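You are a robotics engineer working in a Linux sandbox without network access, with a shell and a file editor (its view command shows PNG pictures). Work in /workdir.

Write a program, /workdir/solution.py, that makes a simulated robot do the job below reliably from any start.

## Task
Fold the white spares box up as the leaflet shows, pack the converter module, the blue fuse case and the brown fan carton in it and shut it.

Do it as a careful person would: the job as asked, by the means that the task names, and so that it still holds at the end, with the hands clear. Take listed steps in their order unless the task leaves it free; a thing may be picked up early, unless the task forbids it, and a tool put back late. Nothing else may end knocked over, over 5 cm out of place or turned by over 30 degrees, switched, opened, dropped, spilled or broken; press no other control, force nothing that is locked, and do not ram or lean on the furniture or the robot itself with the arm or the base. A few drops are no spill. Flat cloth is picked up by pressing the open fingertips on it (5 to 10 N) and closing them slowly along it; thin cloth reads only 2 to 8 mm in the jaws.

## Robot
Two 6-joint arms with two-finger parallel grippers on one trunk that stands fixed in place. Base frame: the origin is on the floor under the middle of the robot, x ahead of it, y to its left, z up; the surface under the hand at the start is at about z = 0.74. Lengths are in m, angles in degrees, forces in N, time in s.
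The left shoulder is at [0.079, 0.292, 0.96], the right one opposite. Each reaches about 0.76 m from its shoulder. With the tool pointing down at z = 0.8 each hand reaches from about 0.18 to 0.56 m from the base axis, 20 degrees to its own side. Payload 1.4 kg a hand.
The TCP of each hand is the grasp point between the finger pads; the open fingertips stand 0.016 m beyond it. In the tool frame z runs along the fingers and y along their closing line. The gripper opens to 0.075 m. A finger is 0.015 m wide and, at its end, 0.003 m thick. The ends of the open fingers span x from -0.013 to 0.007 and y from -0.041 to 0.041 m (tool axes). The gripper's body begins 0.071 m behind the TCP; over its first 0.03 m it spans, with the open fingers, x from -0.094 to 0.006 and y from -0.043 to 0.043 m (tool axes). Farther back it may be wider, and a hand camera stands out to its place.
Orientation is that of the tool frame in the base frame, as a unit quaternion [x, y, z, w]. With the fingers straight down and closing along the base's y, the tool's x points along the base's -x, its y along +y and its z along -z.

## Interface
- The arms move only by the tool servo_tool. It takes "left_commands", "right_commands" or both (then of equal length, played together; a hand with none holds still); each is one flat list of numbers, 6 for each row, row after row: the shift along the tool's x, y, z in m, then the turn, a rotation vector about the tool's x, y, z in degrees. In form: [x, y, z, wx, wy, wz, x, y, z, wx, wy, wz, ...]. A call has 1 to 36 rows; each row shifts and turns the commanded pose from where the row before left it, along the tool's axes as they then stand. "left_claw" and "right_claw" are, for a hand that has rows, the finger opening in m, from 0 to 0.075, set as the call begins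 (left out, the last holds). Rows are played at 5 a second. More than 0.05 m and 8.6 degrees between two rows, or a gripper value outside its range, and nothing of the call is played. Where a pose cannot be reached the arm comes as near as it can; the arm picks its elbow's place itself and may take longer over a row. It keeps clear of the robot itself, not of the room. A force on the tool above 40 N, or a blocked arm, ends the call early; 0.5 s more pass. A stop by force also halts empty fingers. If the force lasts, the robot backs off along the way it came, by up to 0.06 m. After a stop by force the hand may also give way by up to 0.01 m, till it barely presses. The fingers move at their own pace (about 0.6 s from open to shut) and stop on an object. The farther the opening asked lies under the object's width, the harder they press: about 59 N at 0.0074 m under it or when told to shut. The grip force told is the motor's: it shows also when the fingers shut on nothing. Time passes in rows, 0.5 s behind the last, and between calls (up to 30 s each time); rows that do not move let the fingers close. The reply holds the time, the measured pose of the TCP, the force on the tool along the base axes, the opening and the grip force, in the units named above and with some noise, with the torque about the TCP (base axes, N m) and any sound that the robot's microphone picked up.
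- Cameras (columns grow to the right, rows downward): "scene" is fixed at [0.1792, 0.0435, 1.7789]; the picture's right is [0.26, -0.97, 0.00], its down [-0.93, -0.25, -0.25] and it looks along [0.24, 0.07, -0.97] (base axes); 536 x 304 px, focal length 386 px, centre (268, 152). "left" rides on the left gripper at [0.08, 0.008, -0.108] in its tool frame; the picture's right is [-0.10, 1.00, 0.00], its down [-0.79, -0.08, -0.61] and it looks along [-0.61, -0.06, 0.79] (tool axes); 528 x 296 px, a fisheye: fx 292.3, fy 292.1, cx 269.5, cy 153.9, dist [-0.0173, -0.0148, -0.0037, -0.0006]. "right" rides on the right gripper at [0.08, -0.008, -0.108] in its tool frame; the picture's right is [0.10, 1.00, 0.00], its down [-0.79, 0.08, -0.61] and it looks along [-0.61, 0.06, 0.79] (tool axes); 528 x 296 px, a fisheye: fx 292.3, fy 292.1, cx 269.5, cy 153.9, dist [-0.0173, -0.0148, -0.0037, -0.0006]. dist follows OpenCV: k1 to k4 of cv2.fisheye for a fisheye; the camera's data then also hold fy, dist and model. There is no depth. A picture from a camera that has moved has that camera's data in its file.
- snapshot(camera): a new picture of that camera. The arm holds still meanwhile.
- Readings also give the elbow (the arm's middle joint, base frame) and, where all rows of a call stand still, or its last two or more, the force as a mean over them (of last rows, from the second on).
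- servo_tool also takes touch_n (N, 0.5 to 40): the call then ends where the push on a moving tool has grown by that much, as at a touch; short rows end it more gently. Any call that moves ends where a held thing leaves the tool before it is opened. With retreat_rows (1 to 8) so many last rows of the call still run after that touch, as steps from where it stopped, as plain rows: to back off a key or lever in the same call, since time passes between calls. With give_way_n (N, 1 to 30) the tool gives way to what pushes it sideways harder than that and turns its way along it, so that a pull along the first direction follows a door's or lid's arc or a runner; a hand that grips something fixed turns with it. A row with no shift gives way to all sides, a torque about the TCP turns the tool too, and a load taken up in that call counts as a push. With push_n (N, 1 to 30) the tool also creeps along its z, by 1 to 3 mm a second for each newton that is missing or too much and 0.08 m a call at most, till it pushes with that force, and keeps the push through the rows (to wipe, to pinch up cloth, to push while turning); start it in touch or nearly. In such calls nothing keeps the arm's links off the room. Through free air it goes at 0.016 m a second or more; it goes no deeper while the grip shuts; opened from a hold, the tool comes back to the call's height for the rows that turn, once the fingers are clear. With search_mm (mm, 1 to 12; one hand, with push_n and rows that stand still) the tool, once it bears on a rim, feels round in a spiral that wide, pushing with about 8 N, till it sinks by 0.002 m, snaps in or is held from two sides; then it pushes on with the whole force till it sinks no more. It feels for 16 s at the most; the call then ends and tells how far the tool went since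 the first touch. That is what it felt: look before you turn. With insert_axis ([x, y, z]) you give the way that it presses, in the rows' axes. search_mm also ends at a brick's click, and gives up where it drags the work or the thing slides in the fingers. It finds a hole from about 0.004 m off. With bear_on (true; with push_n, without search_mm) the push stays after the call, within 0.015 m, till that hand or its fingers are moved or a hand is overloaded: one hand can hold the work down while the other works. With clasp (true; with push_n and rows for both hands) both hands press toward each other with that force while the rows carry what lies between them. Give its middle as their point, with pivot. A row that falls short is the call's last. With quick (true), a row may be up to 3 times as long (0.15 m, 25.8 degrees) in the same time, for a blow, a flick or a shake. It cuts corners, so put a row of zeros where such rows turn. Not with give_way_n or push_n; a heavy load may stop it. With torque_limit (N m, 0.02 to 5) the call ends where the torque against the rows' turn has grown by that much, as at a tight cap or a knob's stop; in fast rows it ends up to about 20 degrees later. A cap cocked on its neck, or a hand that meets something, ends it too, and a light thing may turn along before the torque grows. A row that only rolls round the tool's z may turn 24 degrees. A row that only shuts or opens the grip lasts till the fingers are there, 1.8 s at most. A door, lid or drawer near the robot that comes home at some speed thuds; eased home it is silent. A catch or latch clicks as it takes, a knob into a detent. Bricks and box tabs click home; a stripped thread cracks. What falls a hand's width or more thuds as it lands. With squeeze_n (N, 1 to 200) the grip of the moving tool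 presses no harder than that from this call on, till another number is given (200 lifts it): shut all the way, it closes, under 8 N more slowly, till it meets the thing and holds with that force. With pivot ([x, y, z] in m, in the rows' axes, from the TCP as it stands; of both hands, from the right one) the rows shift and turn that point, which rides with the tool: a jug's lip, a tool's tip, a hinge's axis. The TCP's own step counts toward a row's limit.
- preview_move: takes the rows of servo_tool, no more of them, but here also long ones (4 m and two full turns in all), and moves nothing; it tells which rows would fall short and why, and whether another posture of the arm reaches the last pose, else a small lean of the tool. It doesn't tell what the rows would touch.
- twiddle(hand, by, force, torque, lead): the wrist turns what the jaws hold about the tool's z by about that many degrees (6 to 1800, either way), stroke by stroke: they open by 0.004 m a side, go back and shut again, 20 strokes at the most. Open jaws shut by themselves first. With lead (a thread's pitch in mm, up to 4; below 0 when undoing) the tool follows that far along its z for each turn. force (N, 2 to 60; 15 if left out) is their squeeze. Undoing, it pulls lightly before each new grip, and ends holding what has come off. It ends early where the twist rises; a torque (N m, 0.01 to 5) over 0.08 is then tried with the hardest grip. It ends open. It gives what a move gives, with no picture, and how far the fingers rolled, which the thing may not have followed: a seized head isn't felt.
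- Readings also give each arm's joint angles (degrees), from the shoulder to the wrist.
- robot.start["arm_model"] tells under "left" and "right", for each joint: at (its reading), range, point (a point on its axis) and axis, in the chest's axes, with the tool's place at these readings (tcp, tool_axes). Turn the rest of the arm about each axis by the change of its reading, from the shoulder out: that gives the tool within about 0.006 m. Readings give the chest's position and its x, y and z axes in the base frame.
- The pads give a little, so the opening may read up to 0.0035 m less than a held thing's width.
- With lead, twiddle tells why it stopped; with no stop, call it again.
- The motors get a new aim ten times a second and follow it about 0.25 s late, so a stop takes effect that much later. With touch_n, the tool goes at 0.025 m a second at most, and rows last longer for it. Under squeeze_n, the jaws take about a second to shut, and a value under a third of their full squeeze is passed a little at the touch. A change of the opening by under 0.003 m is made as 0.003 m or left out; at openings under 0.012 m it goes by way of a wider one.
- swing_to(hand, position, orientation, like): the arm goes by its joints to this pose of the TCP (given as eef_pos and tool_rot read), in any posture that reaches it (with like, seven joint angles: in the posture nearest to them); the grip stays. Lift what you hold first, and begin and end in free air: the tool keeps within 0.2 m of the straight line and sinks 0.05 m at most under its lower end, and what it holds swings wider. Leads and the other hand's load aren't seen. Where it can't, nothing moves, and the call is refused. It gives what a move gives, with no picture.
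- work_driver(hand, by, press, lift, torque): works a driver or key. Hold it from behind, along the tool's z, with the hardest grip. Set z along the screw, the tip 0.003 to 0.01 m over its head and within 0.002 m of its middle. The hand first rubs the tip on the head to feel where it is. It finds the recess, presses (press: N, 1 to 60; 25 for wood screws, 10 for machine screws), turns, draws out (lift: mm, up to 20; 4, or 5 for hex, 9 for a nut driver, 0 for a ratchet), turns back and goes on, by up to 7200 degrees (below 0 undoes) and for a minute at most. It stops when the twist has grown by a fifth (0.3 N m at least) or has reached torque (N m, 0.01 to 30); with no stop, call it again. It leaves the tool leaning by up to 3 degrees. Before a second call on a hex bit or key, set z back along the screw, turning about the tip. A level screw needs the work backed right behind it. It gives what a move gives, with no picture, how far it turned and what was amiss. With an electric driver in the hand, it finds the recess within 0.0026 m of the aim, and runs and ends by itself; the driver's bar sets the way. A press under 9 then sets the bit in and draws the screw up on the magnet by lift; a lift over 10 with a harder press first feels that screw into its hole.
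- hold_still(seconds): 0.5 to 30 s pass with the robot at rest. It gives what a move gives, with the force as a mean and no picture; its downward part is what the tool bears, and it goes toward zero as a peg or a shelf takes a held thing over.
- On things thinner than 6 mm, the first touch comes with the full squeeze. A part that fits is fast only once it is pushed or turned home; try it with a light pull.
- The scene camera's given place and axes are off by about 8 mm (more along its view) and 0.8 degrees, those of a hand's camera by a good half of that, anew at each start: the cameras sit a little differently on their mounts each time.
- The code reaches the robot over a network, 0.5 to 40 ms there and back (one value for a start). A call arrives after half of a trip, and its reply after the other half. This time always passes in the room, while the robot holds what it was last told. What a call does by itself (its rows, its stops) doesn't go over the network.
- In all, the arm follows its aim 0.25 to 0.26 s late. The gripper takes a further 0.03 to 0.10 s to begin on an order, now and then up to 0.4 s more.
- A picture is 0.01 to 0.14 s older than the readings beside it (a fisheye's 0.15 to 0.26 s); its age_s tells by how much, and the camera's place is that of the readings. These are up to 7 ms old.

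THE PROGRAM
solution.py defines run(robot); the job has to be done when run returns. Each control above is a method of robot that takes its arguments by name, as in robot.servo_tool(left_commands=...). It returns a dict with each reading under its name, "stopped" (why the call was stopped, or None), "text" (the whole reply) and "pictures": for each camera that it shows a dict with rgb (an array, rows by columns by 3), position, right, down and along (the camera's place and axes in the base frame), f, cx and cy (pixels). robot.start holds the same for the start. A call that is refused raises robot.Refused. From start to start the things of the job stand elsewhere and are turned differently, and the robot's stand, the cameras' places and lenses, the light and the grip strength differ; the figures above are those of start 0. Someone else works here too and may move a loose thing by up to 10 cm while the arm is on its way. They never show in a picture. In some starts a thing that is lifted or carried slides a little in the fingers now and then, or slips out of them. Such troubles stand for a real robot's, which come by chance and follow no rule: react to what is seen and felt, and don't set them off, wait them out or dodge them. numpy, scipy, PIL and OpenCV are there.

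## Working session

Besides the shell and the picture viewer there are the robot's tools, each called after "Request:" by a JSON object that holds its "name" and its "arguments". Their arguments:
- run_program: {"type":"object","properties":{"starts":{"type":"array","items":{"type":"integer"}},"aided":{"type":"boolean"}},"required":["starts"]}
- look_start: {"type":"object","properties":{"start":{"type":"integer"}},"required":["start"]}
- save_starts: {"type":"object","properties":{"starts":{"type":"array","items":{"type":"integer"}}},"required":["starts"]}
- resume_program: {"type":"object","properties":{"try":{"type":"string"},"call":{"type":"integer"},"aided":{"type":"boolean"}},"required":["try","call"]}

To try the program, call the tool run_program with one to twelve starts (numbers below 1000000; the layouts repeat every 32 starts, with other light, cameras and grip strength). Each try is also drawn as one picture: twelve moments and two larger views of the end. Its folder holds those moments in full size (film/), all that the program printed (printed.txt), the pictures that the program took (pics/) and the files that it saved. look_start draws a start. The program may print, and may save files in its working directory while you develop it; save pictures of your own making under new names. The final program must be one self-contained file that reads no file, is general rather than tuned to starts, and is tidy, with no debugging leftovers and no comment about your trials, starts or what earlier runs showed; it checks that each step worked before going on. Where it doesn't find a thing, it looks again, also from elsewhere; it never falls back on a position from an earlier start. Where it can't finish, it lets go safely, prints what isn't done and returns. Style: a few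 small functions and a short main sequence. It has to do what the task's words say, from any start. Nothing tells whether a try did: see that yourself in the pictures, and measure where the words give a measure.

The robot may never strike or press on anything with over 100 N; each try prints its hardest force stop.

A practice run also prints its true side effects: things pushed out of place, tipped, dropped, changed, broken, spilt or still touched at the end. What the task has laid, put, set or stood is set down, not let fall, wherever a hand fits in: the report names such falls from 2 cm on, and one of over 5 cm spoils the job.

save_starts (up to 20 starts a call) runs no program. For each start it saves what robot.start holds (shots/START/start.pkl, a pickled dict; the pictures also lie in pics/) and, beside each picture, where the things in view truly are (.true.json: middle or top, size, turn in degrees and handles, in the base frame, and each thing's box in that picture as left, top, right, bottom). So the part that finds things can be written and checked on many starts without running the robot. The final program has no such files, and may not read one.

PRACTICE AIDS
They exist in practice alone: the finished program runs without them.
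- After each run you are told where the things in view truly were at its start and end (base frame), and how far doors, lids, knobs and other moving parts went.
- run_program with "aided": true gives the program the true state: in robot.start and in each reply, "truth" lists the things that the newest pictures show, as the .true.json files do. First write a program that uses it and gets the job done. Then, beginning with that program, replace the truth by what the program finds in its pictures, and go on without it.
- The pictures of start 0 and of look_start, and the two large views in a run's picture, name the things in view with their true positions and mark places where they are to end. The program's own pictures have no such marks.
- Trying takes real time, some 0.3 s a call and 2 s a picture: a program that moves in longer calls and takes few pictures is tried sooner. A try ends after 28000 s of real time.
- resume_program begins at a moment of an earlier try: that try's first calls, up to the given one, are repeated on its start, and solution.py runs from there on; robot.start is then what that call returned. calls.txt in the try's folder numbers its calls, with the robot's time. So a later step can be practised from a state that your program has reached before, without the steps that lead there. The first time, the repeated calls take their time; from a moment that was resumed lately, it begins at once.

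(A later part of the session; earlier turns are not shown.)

```bash
cd /workdir; ls; ls src dev; wc -l src/*; cat src/a_geo.py src/b_box.py
```

```text
dev
geo.py
last.sh
pics
runs
shots
solution.py
src
start0
v
dev:
__pycache__
act.py
base.py
bundle.py
cal.py
colfit.py
colfit2.py
colfit3.py
kin1.py
lib.py
maps.py
mont.py
ortho.py
plan.py
prim.py
rig.py
scan.py
show.py
stiff.py
t2.py
tips.py
tt.py
wrap.py

src:
a_geo.py
b_box.py
bb_table.py
c_arm.py
d_rig.py
  161 src/a_geo.py
  194 src/b_box.py
  106 src/bb_table.py
  272 src/c_arm.py
  121 src/d_rig.py
  854 total
"""Fold the white spares box as its leaflet shows, pack the three spare parts in it and shut it.

Lengths are in mm and angles in degrees. The box frame lies on the table under the middle of the
box's floor, y toward the lid. A '+' in a panel's name means the +x side, away from the robot.
"""
import itertools
import re

import cv2
import numpy as np
from scipy.ndimage import map_coordinates
from scipy.optimize import least_squares, minimize
from scipy.spatial.transform import Rotation

TABLE = 740.0   # height of the table top
CARD = 3.0      # thickness of the card
TIP = 15.4      # from the TCP to the fingertips
OPEN = 75.0     # widest opening of the fingers
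X, Y, Z = np.eye(3)


class Trouble(Exception):
    """A step that can't be finished."""


# ---------------------------------------------------------------- geometry

def sin(degrees):
    return np.sin(np.radians(degrees))


def cos(degrees):
    return np.cos(np.radians(degrees))


def bearing(v):
    return np.degrees(np.arctan2(v[1], v[0]))


def wrap(degrees):
    return (degrees + 180) % 360 - 180


def unit(v):
    return v / (np.linalg.norm(v, axis=-1, keepdims=True) + 1e-12)


def rot(axis, degrees):
    return cv2.Rodrigues(np.asarray(axis, float) * np.radians(degrees))[0]


def square(axes):
    """Rounded axes made exactly square."""
    return Rotation.from_matrix(axes).as_matrix()


def pose(position, axes=np.eye(3)):
    T = np.eye(4)
    T[:3, :3], T[:3, 3] = axes, position
    return T


def inv(T):
    return pose(-T[:3, :3].T @ T[:3, 3], T[:3, :3].T)


def apply(T, points):
    return np.asarray(points, float) @ T[:3, :3].T + T[:3, 3]


def turn_about(point, axis, degrees):
    R = rot(axis, degrees)
    return pose(point - R @ point, R)


def from_vector(v):
    """A pose from its shift and its rotation vector."""
    return pose(v[:3], rot(v[3:6], 1))


def to_vector(T):
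    return np.r_[T[:3, 3], np.degrees(Rotation.from_matrix(T[:3, :3]).as_rotvec())]


def on_table(x, y, yaw=0.0):
    return pose([x, y, TABLE], rot(Z, yaw))


def place_of(T):
    """x, y and yaw of a pose."""
    return np.array([T[0, 3], T[1, 3], bearing(T[:, 0])])


def raised(T, height):
    return pose([0, 0, height]) @ T


def pointing(camera, lean=0.0, toward=None):
    """Tool axes: the camera at that bearing, the fingers down but for a lean toward a bearing."""
    down = rot(Z, camera) @ np.diag([1.0, -1.0, -1.0])
    toward = camera + 180 if toward is None else toward
    return rot([sin(toward), -cos(toward), 0], lean) @ down


def tip_at(point, axes, tip=(0, 0, TIP)):
    """The pose of the TCP that has a point of the tool at a given place."""
    return pose(np.asarray(point, float) - axes @ tip, axes)


# ---------------------------------------------------------------- pictures

class Picture:
    """A picture with the pose and the lens of its camera."""

    def __init__(self, data, camera=None, white=None):
        self.data = data
        axes = np.column_stack([data['right'], data['down'], data['along']])
        given = pose(np.array(data['position']) * 1000, square(axes))
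        self.camera = given if camera is None else camera
        self.focal = np.array([data['f'], data.get('fy', data['f'])])
        self.centre = np.array([data['cx'], data['cy']])
        rgb = data['rgb'].astype(np.float32) + 1
        lowest = rgb.min(axis=2)
        self.white = np.median(rgb[lowest >= np.percentile(lowest, 96)], axis=0) if white is None else white
        self.rgb = rgb / self.white
        self.free = np.zeros(rgb.shape[:2], np.uint8)
        self.free[8:-8, 8:-8] = 1

    def cover(self, corners):
        """Take what a convex body hides out of the free part of the picture."""
        a, b = np.array(list(itertools.combinations(corners, 2))).transpose(1, 0, 2)
        hull = cv2.convexHull(self.project(np.linspace(a, b, 6)).reshape(-1, 2).astype(np.int32))
        cv2.fillConvexPoly(self.free, hull, 0)
        cv2.polylines(self.free, [hull], True, 0, 5)

    def shows(self, pixels):
        return map_coordinates(self.free, [pixels[..., 1], pixels[..., 0]], order=0) > 0

    def project(self, points):
        P = apply(inv(self.camera), points)
        if self.data.get('model') == 'fisheye':
            r = np.hypot(P[..., 0], P[..., 1]) + 1e-9
            t = np.minimum(np.arctan2(r, P[..., 2]), 1.45)
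            scale = t * np.polyval([*self.data['dist'][::-1], 1], t * t) / r
        else:
            scale = 1 / np.maximum(P[..., 2], 1.0)
        return P[..., :2] * scale[..., None] * self.focal + self.centre

    def colours(self, pixels):
        """Red, green and blue as parts of white; zero outside the picture."""
        at = [pixels[..., 1], pixels[..., 0]]
        return [map_coordinates(self.rgb[..., c], at, order=1) for c in range(3)]

    def kinds(self, blur):
        """A map of the picture: 1 on white card, -1 on wood, 0 on anything else."""
        r, _, b = np.moveaxis(self.rgb, 2, 0)
        card = (b > 0.72 * r) & (b > 0.42)
        wood = (b < 0.64 * r) & (r > 0.3)
        return cv2.GaussianBlur(card.astype(np.float32) - wood, (0, 0), blur)


# ---------------------------------------------------------------- the box and how it is seen

def blank():
    """Each panel's parent and outline on the flat blank: anticlockwise, the crease first."""
    def band(y0, half0, y1, half1):
        return np.sign(y1 - y0) * np.array([(-half0, 0), (half0, 0), (half1, 0), (-half1, 0)]) + \
            np.outer([y0, y0, y1, y1], [0, 1])

    def mirrored(outline, sx, sy=1):
        outline = np.array(outline) * (sx, sy)
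        return outline if sx * sy > 0 else np.roll(outline[::-1], 2, axis=0)

    side = [(101.5, 78.2), (101.5, -78.2), (155, -78.2), (155, 78.2)]
    ear = [(105, 78.2), (153, 78.2), (153, 118.7), (143, 138.8), (105, 138.8)]
    wing = [(97, 282.8), (97, 141), (108.4, 144.5), (121, 155), (131.8, 170.3), (142.6, 190.5), (142.6, 265)]
    panels = {'floor': (None, band(-81.5, 101.5, 81.5, 101.5)),
              'front': ('floor', band(-81.5, 102.7, -134.5, 102.7)),
              'top': ('front', band(-134.5, 99.2, -141.3, 99)),
              'inner': ('top', band(-141.3, 99, -193.3, 96.1)),
              'back': ('floor', band(81.5, 101.7, 134.7, 101.7)),
              'lid': ('back', band(134.7, 98, 287.5, 98)),
              'flap': ('lid', band(287.5, 93.3, 334.2, 81))}
    for sx, s in ((1, '+'), (-1, '-')):
        panels['side' + s] = ('floor', mirrored(side, sx))
        panels['front ear' + s] = ('side' + s, mirrored(ear, sx, -1))
        panels['back ear' + s] = ('side' + s, mirrored(ear, sx))
        panels['wing' + s] = ('lid', mirrored(wing, sx))
    return panels


PANELS = blank()
NAMES = list(PANELS)


def within(outline, points, margin=0.0):
    """Which points lie in a convex anticlockwise outline."""
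    along = unit(np.roll(outline, -1, axis=0) - outline)
    off = points[..., None, :2] - outline
    return (along[:, 0] * off[..., 1] - along[:, 1] * off[..., 0] > -margin).all(axis=-1)


def rim_points():
    """Points round all panels: place, outward direction, own panel, and the panel across a crease or -1."""
    rows = []
    for k, (_, outline) in enumerate(PANELS.values()):
        for a, b in zip(outline, np.roll(outline, -1, axis=0)):
            count, along = int(np.linalg.norm(b - a) / 5), unit(b - a)
            rows += [(*(a + (b - a) * (i + 0.5) / count), CARD / 2, along[1], -along[0], 0, k)
                     for i in range(count)]
    rows = np.array(rows)
    points, outward, owner = rows[:, :3], rows[:, 3:6], rows[:, 6].astype(int)
    across = np.full(len(rows), -1)
    for k, (_, outline) in enumerate(PANELS.values()):
        across[within(outline, points + outward)] = k
    points[(points[:, 1] < -193) & (np.abs(np.abs(points[:, 0]) - 55.5) < 17.5), 1] -= 2.9   # the tabs
    return points, outward, owner, across


RIM, OUTWARD, OWNER, ACROSS = rim_points()


def folded(angles):
    """Each panel's pose, from the flat blank to the box frame."""
    poses = {'floor': np.eye(4)}
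    for name in NAMES[1:]:
        parent, (a, b, *_) = PANELS[name]
        poses[name] = poses[parent] @ turn_about(np.r_[a, CARD / 2], np.r_[unit(b - a), 0], angles[name])
    return np.array(list(poses.values()))


def carried(poses, owner, points):
    return np.einsum('nij,nj->ni', poses[owner, :3, :3], points) + poses[owner, :3, 3]


class Edges:
    """The edges of white faces that a camera should see against something darker or a brown cut edge."""

    def __init__(self, picture, frame, angles, leave_out=()):
        poses = frame @ folded(angles)
        eye = picture.camera[:3, 3]
        points = carried(poses, OWNER, RIM)
        ray = unit(points - eye)
        normal = poses[OWNER, :3, 2]
        outward = np.einsum('nij,nj->ni', poses[OWNER, :3, :3], OUTWARD)
        facing = -(ray * normal).sum(1)
        hidden, backed = np.zeros((2, len(RIM)), bool)
        for k, T in enumerate(poses):
            start, way = apply(inv(T), eye), (points - eye) @ T[:3, :3]
            t = (CARD / 2 - start[2]) / (way[:, 2] + 1e-9)
            hit = within(PANELS[NAMES[k]][1], start + way * t[:, None], 3.5) & (OWNER != k) & (ACROSS != k)
            hidden |= hit & (t > 0) & (t < 0.995)
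            backed |= hit & (t >= 0.995)
        fold = (ACROSS >= 0) & (facing * (ray * poses[ACROSS, :3, 2]).sum(1) > 0.01)
        cut = ACROSS < 0
        rim_shows = cut & ((ray * outward).sum(1) < -0.35)
        clear = (cut | fold) & ~backed
        keep = (clear | rim_shows) & ~hidden & (np.abs(facing) > 0.15) & ~np.isin(OWNER, leave_out)
        keep &= picture.shows(picture.project(points))
        self.owner, self.outward, self.clear = OWNER[keep], OUTWARD[keep], clear[keep]
        self.local = (RIM + np.where(cut[:, None], np.outer(np.sign(facing), Z), OUTWARD) * CARD / 2)[keep]

    def points(self, frame, angles, out=0.0):
        return carried(frame @ folded(angles), self.owner, self.local + out * self.outward)

    def find(self, picture, frame, angles, reach):
        """Per edge point: whether a white edge is found within reach (pixels), where, its normal,
        and whether anything bright lies there at all."""
        poses = frame @ folded(angles)
        at, beside = (picture.project(carried(poses, self.owner, self.local + d))
                      for d in (0, np.cross(Z, self.outward)))
        normal = unit(beside - at)[:, ::-1] * (1, -1)
        beyond = picture.project(carried(poses, self.owner, self.local + self.outward))
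        normal *= np.sign(((beyond - at) * normal).sum(1))[:, None]
        steps = np.arange(-reach - 2.5, reach + 2.6, 0.5)
        pixels = at[:, None] + normal[:, None] * steps[:, None]
        r, _, b = picture.colours(pixels)
        paleness = b / (r + 1e-3)
        drop = b[:, 3:-7] - b[:, 7:-3]
        inner, outer = np.s_[:, 1:-9], np.s_[:, 9:-1]
        good = (paleness[inner] > 0.62) & (b[inner] > 0.25) & (drop > 0.07) & picture.shows(pixels)[outer]
        good &= (paleness[inner] > paleness[outer] + 0.12) | (b[outer] < 0.55 * b[inner])
        score = good * np.minimum(drop, 0.2 + drop / 10) * np.exp(-0.5 * (steps[5:-5] / reach) ** 2)
        rows, best = np.arange(len(at)), score.argmax(1)
        near = np.abs(np.arange(drop.shape[1]) - best[:, None]) <= 3
        weight = near * np.maximum(drop - drop[rows, best, None] / 2, 1e-6)
        shift = (weight * steps[5:-5]).sum(1) / weight.sum(1)
        return good[rows, best], at + normal * shift[:, None], normal, r[:, len(steps) // 2] > 0.4


def search_place(picture, frame, angles, reach, swing, step):
    """The pose within reach and swing of the given one where the box's outline fits the picture best."""
    edges = Edges(picture, frame, angles)
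    kinds = picture.kinds(2.0)
    pairs = np.array([edges.points(np.eye(4), angles, out * step)[edges.clear][::2] for out in (-0.7, 0.7)])
    line = np.arange(-reach, reach + 1, step)
    shifts = np.array(list(itertools.product(line, line, [0])))
    best = (-np.inf, frame)
    for yaw in np.arange(-swing, swing + 1, step / 2.5):
        turned = frame @ pose([0, 0, 0], rot(Z, yaw))
        pixels = picture.project(apply(turned, pairs) + shifts[:, None, None])
        seen = map_coordinates(kinds, [pixels[..., 1], pixels[..., 0]], order=0)
        score = (np.minimum(seen[:, 0], -seen[:, 1]) + 0.3 * (seen[:, 0] - seen[:, 1])).sum(1)
        best = max(best, (score.max(), pose(shifts[score.argmax()]) @ turned), key=lambda b: b[0])
    return best[1]


def search_angle(picture, frame, angles, name, low, high):
    """The angle of one crease, from low to high, that the picture bears out best."""
    def evidence(angle):
        trial = {**angles, name: angle}
        edges = Edges(picture, frame, trial, [k for k in range(len(NAMES)) if k not in branch(name)])
        found, _, _, bright = edges.find(picture, frame, trial, 2.5)
        return found.sum() - 0.4 * (bright & ~found).sum() - abs(angle - angles[name]) / 20
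    return max(np.arange(low, high + 1, 2.5), key=evidence)


def branch(name):
    """The numbers of a panel and of all that hang on it."""
    return [NAMES.index(name)] + [k for child, (parent, _) in PANELS.items() if parent == name
                                  for k in branch(child)]


def fit_box(picture, frame, angles, reaches, leave_out=(), tilt=1.0):
    """Fit the box's pose and its folded creases to a picture.

    Gives the pose, the angles, the number of edge points that agree and their share of those expected.
    """
    free = [name for name in NAMES[1:] if angles[name] != 0]
    spread = np.r_[12, 12, 5 * tilt, tilt, tilt, 4, [4] * len(free)]
    pivot = pose(apply(inv(frame), apply(picture.camera, [0, 0, 200])) * (1, 1, 0))

    def state(v):
        bent = {name: angles[name] + d for name, d in zip(free, v[6:])}
        return frame @ pivot @ from_vector(v) @ inv(pivot), {**angles, **bent}

    def misfit(v):
        off = ((picture.project(edges.points(*state(v))) - seen) * normal).sum(1)[found]
        return np.r_[off / (1 + reach / 5), v / spread]

    v = np.zeros(len(spread))
    for reach in reaches:
        edges = Edges(picture, *state(v), leave_out)
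        found, seen, normal, bright = edges.find(picture, *state(v), reach)
        count = found.sum()

        def loss(z):
            rho = np.array([z, np.ones_like(z), np.zeros_like(z)])
            rho[:, :count] = np.log1p(2 * z[:count]) / 2, 1 / (1 + 2 * z[:count]), 0 * z[:count]
            return rho
        v = least_squares(misfit, v, loss=loss, x_scale=spread, max_nfev=5).x
    agree = int((np.abs(misfit(v)[:count]) < 1).sum())
    return *state(v), agree, agree / max(1, (found | bright).sum())
```

```bash
cd /workdir; cat src/c_arm.py src/d_rig.py
```

```text
# ---------------------------------------------------------------- arms and hands

JOINTS = [0, 1, 3, 4, 5, 6]                            # of the seven readings, those that move
STIFFNESS = np.array([80, 80, 80, 10, 10, 10]) * 17.45   # of the joints, N mm for each degree
MOST_TRIM = np.array([5, 5, 4, 20, 20, 8])
FINGERTIP = np.array([0, 0, TIP])
SEEN_TIPS = np.array([[7.2, -38.6, 12], [7.2, 38.6, 12]])   # ends of the open fingers as a camera sees them
FINGER = np.array([(7, 0, 14), (7, 2, 14), (-7, 0, 14), (7, 0, -58), (7, 22, -50), (-55, 0, -40), (-55, 20, -45)])
PALM = np.array(list(itertools.product((7, -60), (-48, 48), (-66, -80))))
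BULK = np.array([*itertools.product((-94, 6), (-43, 43), (-71, -101)),
                 *itertools.product((62, 100), (-25, 25), (-95, -128))])   # corners of gripper and camera


class Arm:
    """The kinematics of an arm."""

    def __init__(self, model, chest):
        self.home = np.array(model['at'])[JOINTS]
        self.limits = np.array(model['range'])[JOINTS].T
        self.points = apply(chest, 1000 * np.array(model['point'])[JOINTS])
        self.axes = unit(np.array(model['axis'])[JOINTS]) @ chest[:3, :3].T
        self.tool = chest @ pose(1000 * np.array(model['tcp']), square(np.transpose(model['tool_axes'])))

    def chain(self, joints):
        """The pose of the TCP, and each joint's place and axis."""
        T, points, axes = np.eye(4), [], []
        for point, axis, angle in zip(self.points, self.axes, joints - self.home):
            points.append(apply(T, point))
            axes.append(T[:3, :3] @ axis)
            T = T @ turn_about(point, axis, angle)
        return T @ self.tool, np.array(points), np.array(axes)

    def forward(self, joints):
        return self.chain(joints)[0]

    def torques(self, joints, point, force):
        """What each joint gives to a force at a point of the tool."""
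        T, points, axes = self.chain(joints)
        return np.cross(axes, apply(T, point) - points) @ force

    def inverse(self, goal, joints, offsets):
        """The joint angles for a pose, found from the given ones, and by how much they miss it."""
        for _ in range(30):
            T, points, axes = self.chain(joints)
            error = np.r_[goal[:3, 3] - T[:3, 3], 200 * cv2.Rodrigues(goal[:3, :3] @ T[:3, :3].T)[0].ravel()]
            J = np.radians(np.hstack([np.cross(axes, T[:3, 3] - points), 200 * axes]))
            step = np.linalg.solve(J @ J.T + 0.02 * np.eye(6), J @ error)
            before, joints = joints, np.clip(joints + step * min(1, 25 / (np.abs(step).max() + 1e-9)),
                                             *(self.limits + offsets))
            if np.abs(joints - before).max() < 0.02:
                break
        return joints, np.linalg.norm(error)


class Hand:
    """An arm with its gripper and camera. Poses are true ones; commands are in the terms of the readings."""

    def __init__(self, rig, name, start):
        self.rig, self.name = rig, name
        self.arm = Arm(start['arm_model'][name],
                       pose(1000 * np.array(start['chest position']), np.transpose(start['chest axes'])))
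        self.offsets, self.trim = np.zeros((2, 6))
        self.command = self.reading
        self.mount = inv(self.reading) @ Picture(start['pictures'][name]).camera
        self.white, self.holding = None, False

    def read(self, what):
        return np.array(self.rig.readings[f'{self.name}_{what}'])

    @property
    def reading(self):
        return pose(1000 * self.read('eef_pos'), Rotation.from_quat(self.read('tool_rot')).as_matrix())

    @property
    def joints(self):
        return self.read('joint angles')[JOINTS] + self.offsets

    @property
    def pose(self):
        return self.arm.forward(self.joints) @ inv(self.arm.forward(self.joints - self.offsets)) @ self.reading

    @property
    def gap(self):
        return 1000 * float(self.read('finger_gap'))

    def radial(self, point):
        """The bearing of a point from the shoulder."""
        return bearing(point[:2] - self.arm.points[0, :2])

    def posture(self, goal):
        """The joint angles for any pose, and by how much they miss it."""
        heading = self.radial(goal[:3, 3]) * self.arm.axes[0, 2]
        roll = wrap(self.radial(goal[:3, 3]) + 180 - bearing(goal[:, 0])) * self.arm.axes[0, 2]
        seed = np.clip(np.r_[heading, 25, 85, 60, 90, roll], *self.arm.limits)
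        return self.arm.inverse(goal, seed, self.offsets)

    def ease(self, poses):
        """How well the arm runs through these poses: above 0 if clear of joint limits, table and trunk."""
        joints, scores = self.posture(poses[0])[0], [20]
        for T in poses:
            joints, miss = self.arm.inverse(T, joints, self.offsets)
            if miss > 1:
                return -miss
            bulk, wrist = np.vstack([apply(T, BULK), T[:3, 3]]), self.arm.chain(joints)[1][3:5]
            scores += [np.abs(self.arm.limits + self.offsets - joints).min() - 2, (joints[2] - self.offsets[2]) / 2,
                       bulk[:-1, 2].min() - TABLE - 15, wrist[:, 2].min() - TABLE - 60,
                       off_trunk(bulk) - 35, off_trunk(wrist) - 70,
                       np.linalg.norm(bulk[:, :2] - self.arm.points[0, :2], axis=1).min() - 110]
        return min(scores)

    def choose(self, options, poses_of):
        """The easiest of some options, the earlier ones preferred, or None if the arm can do none."""
        best, best_score = None, -np.inf
        for rank, option in enumerate(options):
            handicap = 8 * rank / len(options)
            if best_score >= 20 - handicap:
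                break
            ease = self.ease(poses_of(option))
            if ease > 0 and ease - handicap > best_score:
                best, best_score = option, ease - handicap
        return best

    def aim(self, goal, press=0.0, point=FINGERTIP):
        """The command that brings the soft arm to a pose while a point of the tool presses down."""
        joints = self.arm.inverse(goal, self.joints, self.offsets)[0]
        give = self.arm.torques(joints, point, -press * Z) / STIFFNESS
        return self.arm.forward(joints - self.offsets + self.trim + give)

    def play(self, commands, gap=None, squeeze=200, still=0, step=30, turn=7):
        """Run through commands in rows; tells whether the last was reached without a stop."""
        way = [self.command]
        for T in commands:
            move = to_vector(inv(way[-1]) @ T)
            count = int(max(np.linalg.norm(move[:3]) / step, np.linalg.norm(move[3:]) / turn)) + 1
            way += [way[-1] @ from_vector(move * (i + 1) / count) for i in range(count)]
        way += way[-1:] * still
        grip = {} if gap is None else {f'{self.name}_claw': float(np.clip(gap, 0, OPEN)) / 1000, 'squeeze_n': squeeze}
        for first in range(0, len(way) - 1, 36):
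            part = way[first:first + 37]
            rows = [to_vector(inv(a) @ b) * [1e-3, 1e-3, 1e-3, 1, 1, 1] for a, b in zip(part, part[1:])]
            self.command = part[-1]
            reply = self.rig.call('servo_tool', **{f'{self.name}_commands': np.ravel(rows).tolist()}, **grip)
            if reply['stopped'] or any('out of reach' in key for key in reply):
                self.rig.after_stop(self)
                return False
        return True

    def go(self, *goals, press=0.0, **how):
        return self.play([self.aim(T, press) for T in goals], **how)

    def learn(self, goal, gain=0.7):
        """Trim the joints' commands by what the arm lags behind a pose."""
        lag = self.arm.inverse(goal, self.joints, self.offsets)[0] - self.joints
        self.trim = np.clip(self.trim + gain * lag, -MOST_TRIM, MOST_TRIM)

    def settle(self, goal, **how):
        """Go to a pose in free air and make up for friction and sag."""
        self.go(goal, **how)
        self.learn(goal)
        self.go(goal)

    def lift(self, height, **how):
        """Stop pressing and go straight up."""
        self.holding, self.trim = False, np.zeros(6)
        self.go(self.pose, raised(self.pose, height), step=20, **how)

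    def travel(self, goal, gap=OPEN):
        """Go anywhere, by way of a height that clears the box."""
        def high(T):
            return raised(T, max(0, TABLE + self.rig.height() + 55 - T[2, 3]))

        self.holding, self.trim = False, np.zeros(6)
        for _ in range(3):
            start = self.arm.inverse(high(self.pose), self.joints, self.offsets)[0]
            end = self.posture(high(goal))[0]
            way = [self.arm.inverse(high(self.arm.forward(joints)), joints, self.offsets)[0]
                   for joints in np.linspace(start, end, int(np.abs(end - start).max() / 12) + 2)]
            way.append(self.arm.inverse(goal, end, self.offsets)[0])
            if self.play([self.arm.forward(j - self.offsets) for j in way], gap, still=2, step=45, turn=8):
                return
            self.lift(40)
        raise Trouble(f"the {self.name} hand can't get to where it is needed")

    def park(self):
        """Draw the hand back to its own side."""
        side = np.sign(self.arm.points[0, 1])
        rest = pose([260, 460 * side, TABLE + 260], pointing(180 + 40 * side))
        if np.linalg.norm(self.pose[:3, 3] - rest[:3, 3]) > 50:
            self.travel(rest)

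    def view(self, target, around=0.0, distance=320.0):
        """Point the camera at a place from about that far, and from so far round from the arm's own side."""
        def at(option):
            further, lean, swing = option
            axes = pointing(self.radial(target) + 180 + around * swing, lean)
            return [tip_at(target, axes, apply(self.mount, [0, 0, distance + further]))]

        option = self.choose(list(itertools.product((0, 50, 110), (0, -12, 12, 24), (1, 0.5))), at)
        if option:
            self.travel(*at(option))
        return option is not None

    def photo(self):
        """A picture of the hand's camera, the gripper's own parts taken out of it."""
        data = self.rig.call('snapshot', camera=self.name)['pictures'][self.name]
        picture = Picture(data, self.pose @ self.mount, self.white)
        for side in (1, -1):
            picture.cover(apply(self.pose, (FINGER + [0, self.gap / 2, 0]) * [1, side, 1]))
        picture.cover(apply(self.pose, PALM))
        return picture

    def hold(self, point, axes, press):
        """Press the shut fingers on a point and stay there."""
        above, near, on = (tip_at(point - axes[:, 2] * back, axes) for back in (80, 8, 0))
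        self.travel(above, gap=0)
        self.settle(near)
        self.go(on, press=3, step=4)
        self.holding = self.go(on, press=press)


def off_trunk(points):
    """The least distance of some points from the beam that carries the shoulders."""
    return np.hypot(np.maximum(points[:, 0] - 167, 0), np.maximum(points[:, 2] - 860, 0)).min()


class Section:
    """Moves of a hand in an upright plane across the box, the fingers closing in that plane.

    A way point is (inward, up, gap, tilt[, press]): the place of one fingertip from the origin, the
    opening, the tilt of the gripper's body toward the inside, and a force downward.
    """

    def __init__(self, hand, origin, outward, side, lean=0.0, finger='inner'):
        self.hand, self.origin, self.frame = hand, np.r_[origin, 0], hand.rig.frame
        self.out = rot(Z, outward) @ X
        self.axes = pointing(outward + 90 * side, lean)
        self.sign = -np.sign(self.axes[:, 1] @ self.out) * (1 if finger == 'inner' else -1)
        self.corner, self.last = 6.5 * np.sign(lean), None

    def tip(self, gap):
        return np.array([self.corner, self.sign * gap / 2, TIP])

    def pose(self, inward, up, gap, tilt, *_):
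        axes = rot(np.cross(self.out, Z), tilt) @ self.axes
        return self.frame @ tip_at(self.origin - inward * self.out + up * Z, axes, self.tip(gap))

    def hover(self, *point):
        self.hand.travel(self.pose(*point), gap=point[2])
        self.last = point

    def look(self, *creases):
        self.hand.rig.look(self.hand, *creases)
        self.frame = self.hand.rig.frame

    def go(self, *way, **how):
        self.last = way[-1][:4]
        return self.hand.play([self.hand.aim(self.pose(*w), sum(w[4:]), self.tip(w[2])) for w in way], **how)

    def settle(self, point, **how):
        self.hand.settle(self.pose(*point), **how)
        self.last = point

    def follow(self, *way, step=9, again=0):
        """Go through way points in short steps, making up after each for what the arm lags behind."""
        for point in way:
            start, end = np.array(self.last), np.array(point)
            count = int(np.abs((end - start) * [1, 1, 0.7, 1.5]).max() / step) + 1
            for part in [*np.linspace(0, 1, count + 1)[1:], *[1] * again]:
                w = start + (end - start) * part
                if self.go(w, gap=w[2] if abs(end[2] - start[2]) > 1 else None):
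                    self.hand.learn(self.pose(*w))


# ---------------------------------------------------------------- the robot and what it knows

class Rig:
    """Both hands, and the box as it was last seen."""

    def __init__(self, robot):
        self.robot, self.readings = robot, robot.start
        self.left, self.right = self.hands = [Hand(self, name, robot.start) for name in ('left', 'right')]
        self.frame, self.angles = on_table(430, 190), dict.fromkeys(NAMES[1:], 0.0)

    def call(self, tool, **arguments):
        reply = getattr(self.robot, tool)(**arguments)
        if 'clock' in reply:
            self.readings = reply
        return reply

    def wait(self, seconds):
        self.call('hold_still', seconds=seconds)

    def scene(self):
        return Picture(self.call('snapshot', camera='scene')['pictures']['scene'])

    def after_stop(self, stopped):
        """A stop takes the push off both hands: a hand that holds the box down takes it up again."""
        other = self.left if stopped is self.right else self.right
        wanted, holding = other.command, other.holding
        for hand in self.hands:
            hand.command, hand.holding = hand.reading, False
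        other.holding = holding and other.play([wanted])

    def height(self):
        """How high the box stands over the table."""
        return max(45, carried(folded(self.angles), OWNER, RIM)[:, 2].max())

    def see(self, picture, creases=(), tilt=1.0):
        """Find the box in a picture, and the angles of creases (name, least, most) that were just worked."""
        unsure = [k for name, _, _ in creases for k in branch(name)]
        level = on_table(*place_of(self.frame))
        for reach, swing, step in ((0, 0, 0), (30, 8, 5), (130, 28, 10)):
            frame = search_place(picture, level, self.angles, reach, swing, step) if reach else level
            frame, angles, count, share = fit_box(picture, frame, self.angles, (16, 11, 7, 4, 2.5), unsure, tilt)
            for name, least, most in creases:
                angles[name] = search_angle(picture, frame, angles, name, least, most)
            if creases:
                frame, angles, count, share = fit_box(picture, frame, angles, (4, 2.5), (), tilt)
            if count >= 55 and share >= 0.65:
                self.frame, self.angles = frame, angles
                return True
        return False

    def look(self, hand, *creases):
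        """Find the box with a hand's camera, from elsewhere if need be; the hand keeps its place over the box."""
        stance, gap, seen = inv(self.frame) @ hand.pose, hand.gap, False
        for around in (0, 45, -45, 0, 0):
            seen |= self.see(hand.photo(), creases)
            if not seen:
                hand.view(self.frame[:3, 3], around, 380)
            elif np.linalg.norm(self.frame[:3] @ stance[:, 3] - hand.pose[:3, 3]) < 30:
                return
            else:
                hand.travel(self.frame @ stance, gap)
        raise Trouble('the box is not to be seen')


def find_blank(rig):
    """Find the flat blank anywhere in the scene picture; the picture is given back."""
    picture = rig.scene()
    frame = search_place(picture, on_table(430, 190), rig.angles, 224, 180, 16)
    frame = search_place(picture, frame, rig.angles, 20, 8, 5)
    picture.blank, _, count, _ = fit_box(picture, frame, rig.angles, (5, 3, 2))
    rig.frame = on_table(*place_of(picture.blank))
    return picture if count >= 130 else None


def align_camera(hand, pictures):
    """Shift the camera's mount so that the fingertips are expected where they show."""
    brightest = np.max([picture.rgb.max(axis=2) for picture in pictures], axis=0)
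    lens = Picture(pictures[0].data, hand.mount)
    ends = []
    for column, row in lens.project(SEEN_TIPS).astype(int) - 32:
        patch = cv2.resize(brightest[row:row + 72, column:column + 64], None, fx=4, fy=4)
        dark, bright = np.percentile(patch, (3, 60))
        count, labels = cv2.connectedComponents((patch < dark + 0.45 * (bright - dark)).astype(np.uint8))
        rows, columns = np.nonzero(labels == 1 + np.bincount(labels[-1], minlength=count + 1)[1:].argmax())
        end = np.array([columns[rows < rows.min() + 8].mean() + 0.5, rows.min()])
        ends.append(end / 4 - 0.5 + (column, row))
    shift = least_squares(lambda v: (lens.project(SEEN_TIPS + v) - ends).ravel(), np.zeros(3)).x
    hand.mount = pose(-shift) @ hand.mount


def calibrate(rig, hand, doubt):
    """Find an arm's joint offsets from pictures of the flat blank, whose place is known to within doubt."""
    def misfit(v):
        box = on_table(*known + v[6:])
        errors = [to_vector(inv(box @ camera @ inv(hand.mount)) @ hand.arm.forward(joints + v[:6]))
                  for joints, camera in views]
        return np.r_[np.ravel(errors * np.array([1, 1, 1, 3, 3, 3])) / 2, v[:6] / 3, v[6:] / doubt]

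    def solve():
        v = least_squares(misfit, np.r_[hand.offsets, 0, 0, 0], loss='soft_l1').x
        hand.offsets, rig.frame = v[:6], on_table(*known + v[6:])

    known, views, pictures = place_of(rig.frame), [], []
    for around, distance in ((0, 360), (60, 270), (-60, 270), (0, 240), (30, 330), (-30, 330), (0, 420)):
        target = rig.frame[:3, 3] - rot(Z, hand.radial(rig.frame[:3, 3])) @ X * 50
        if len(views) < 4 and hand.view(target, around, distance):
            picture = hand.photo()
            if rig.see(picture, tilt=1.5 if views else 5.0):
                pictures.append(picture)
                views.append((hand.joints - hand.offsets, inv(rig.frame) @ picture.camera))
                solve()
    if len(views) < 3:
        raise Trouble(f'the {hand.name} camera does not find the blank')
    hand.white = np.median([picture.white for picture in pictures], axis=0)
    align_camera(hand, pictures)
    solve()
    for picture, (_, camera) in zip(pictures, views):
        picture.camera = rig.frame @ camera
    return pictures
```

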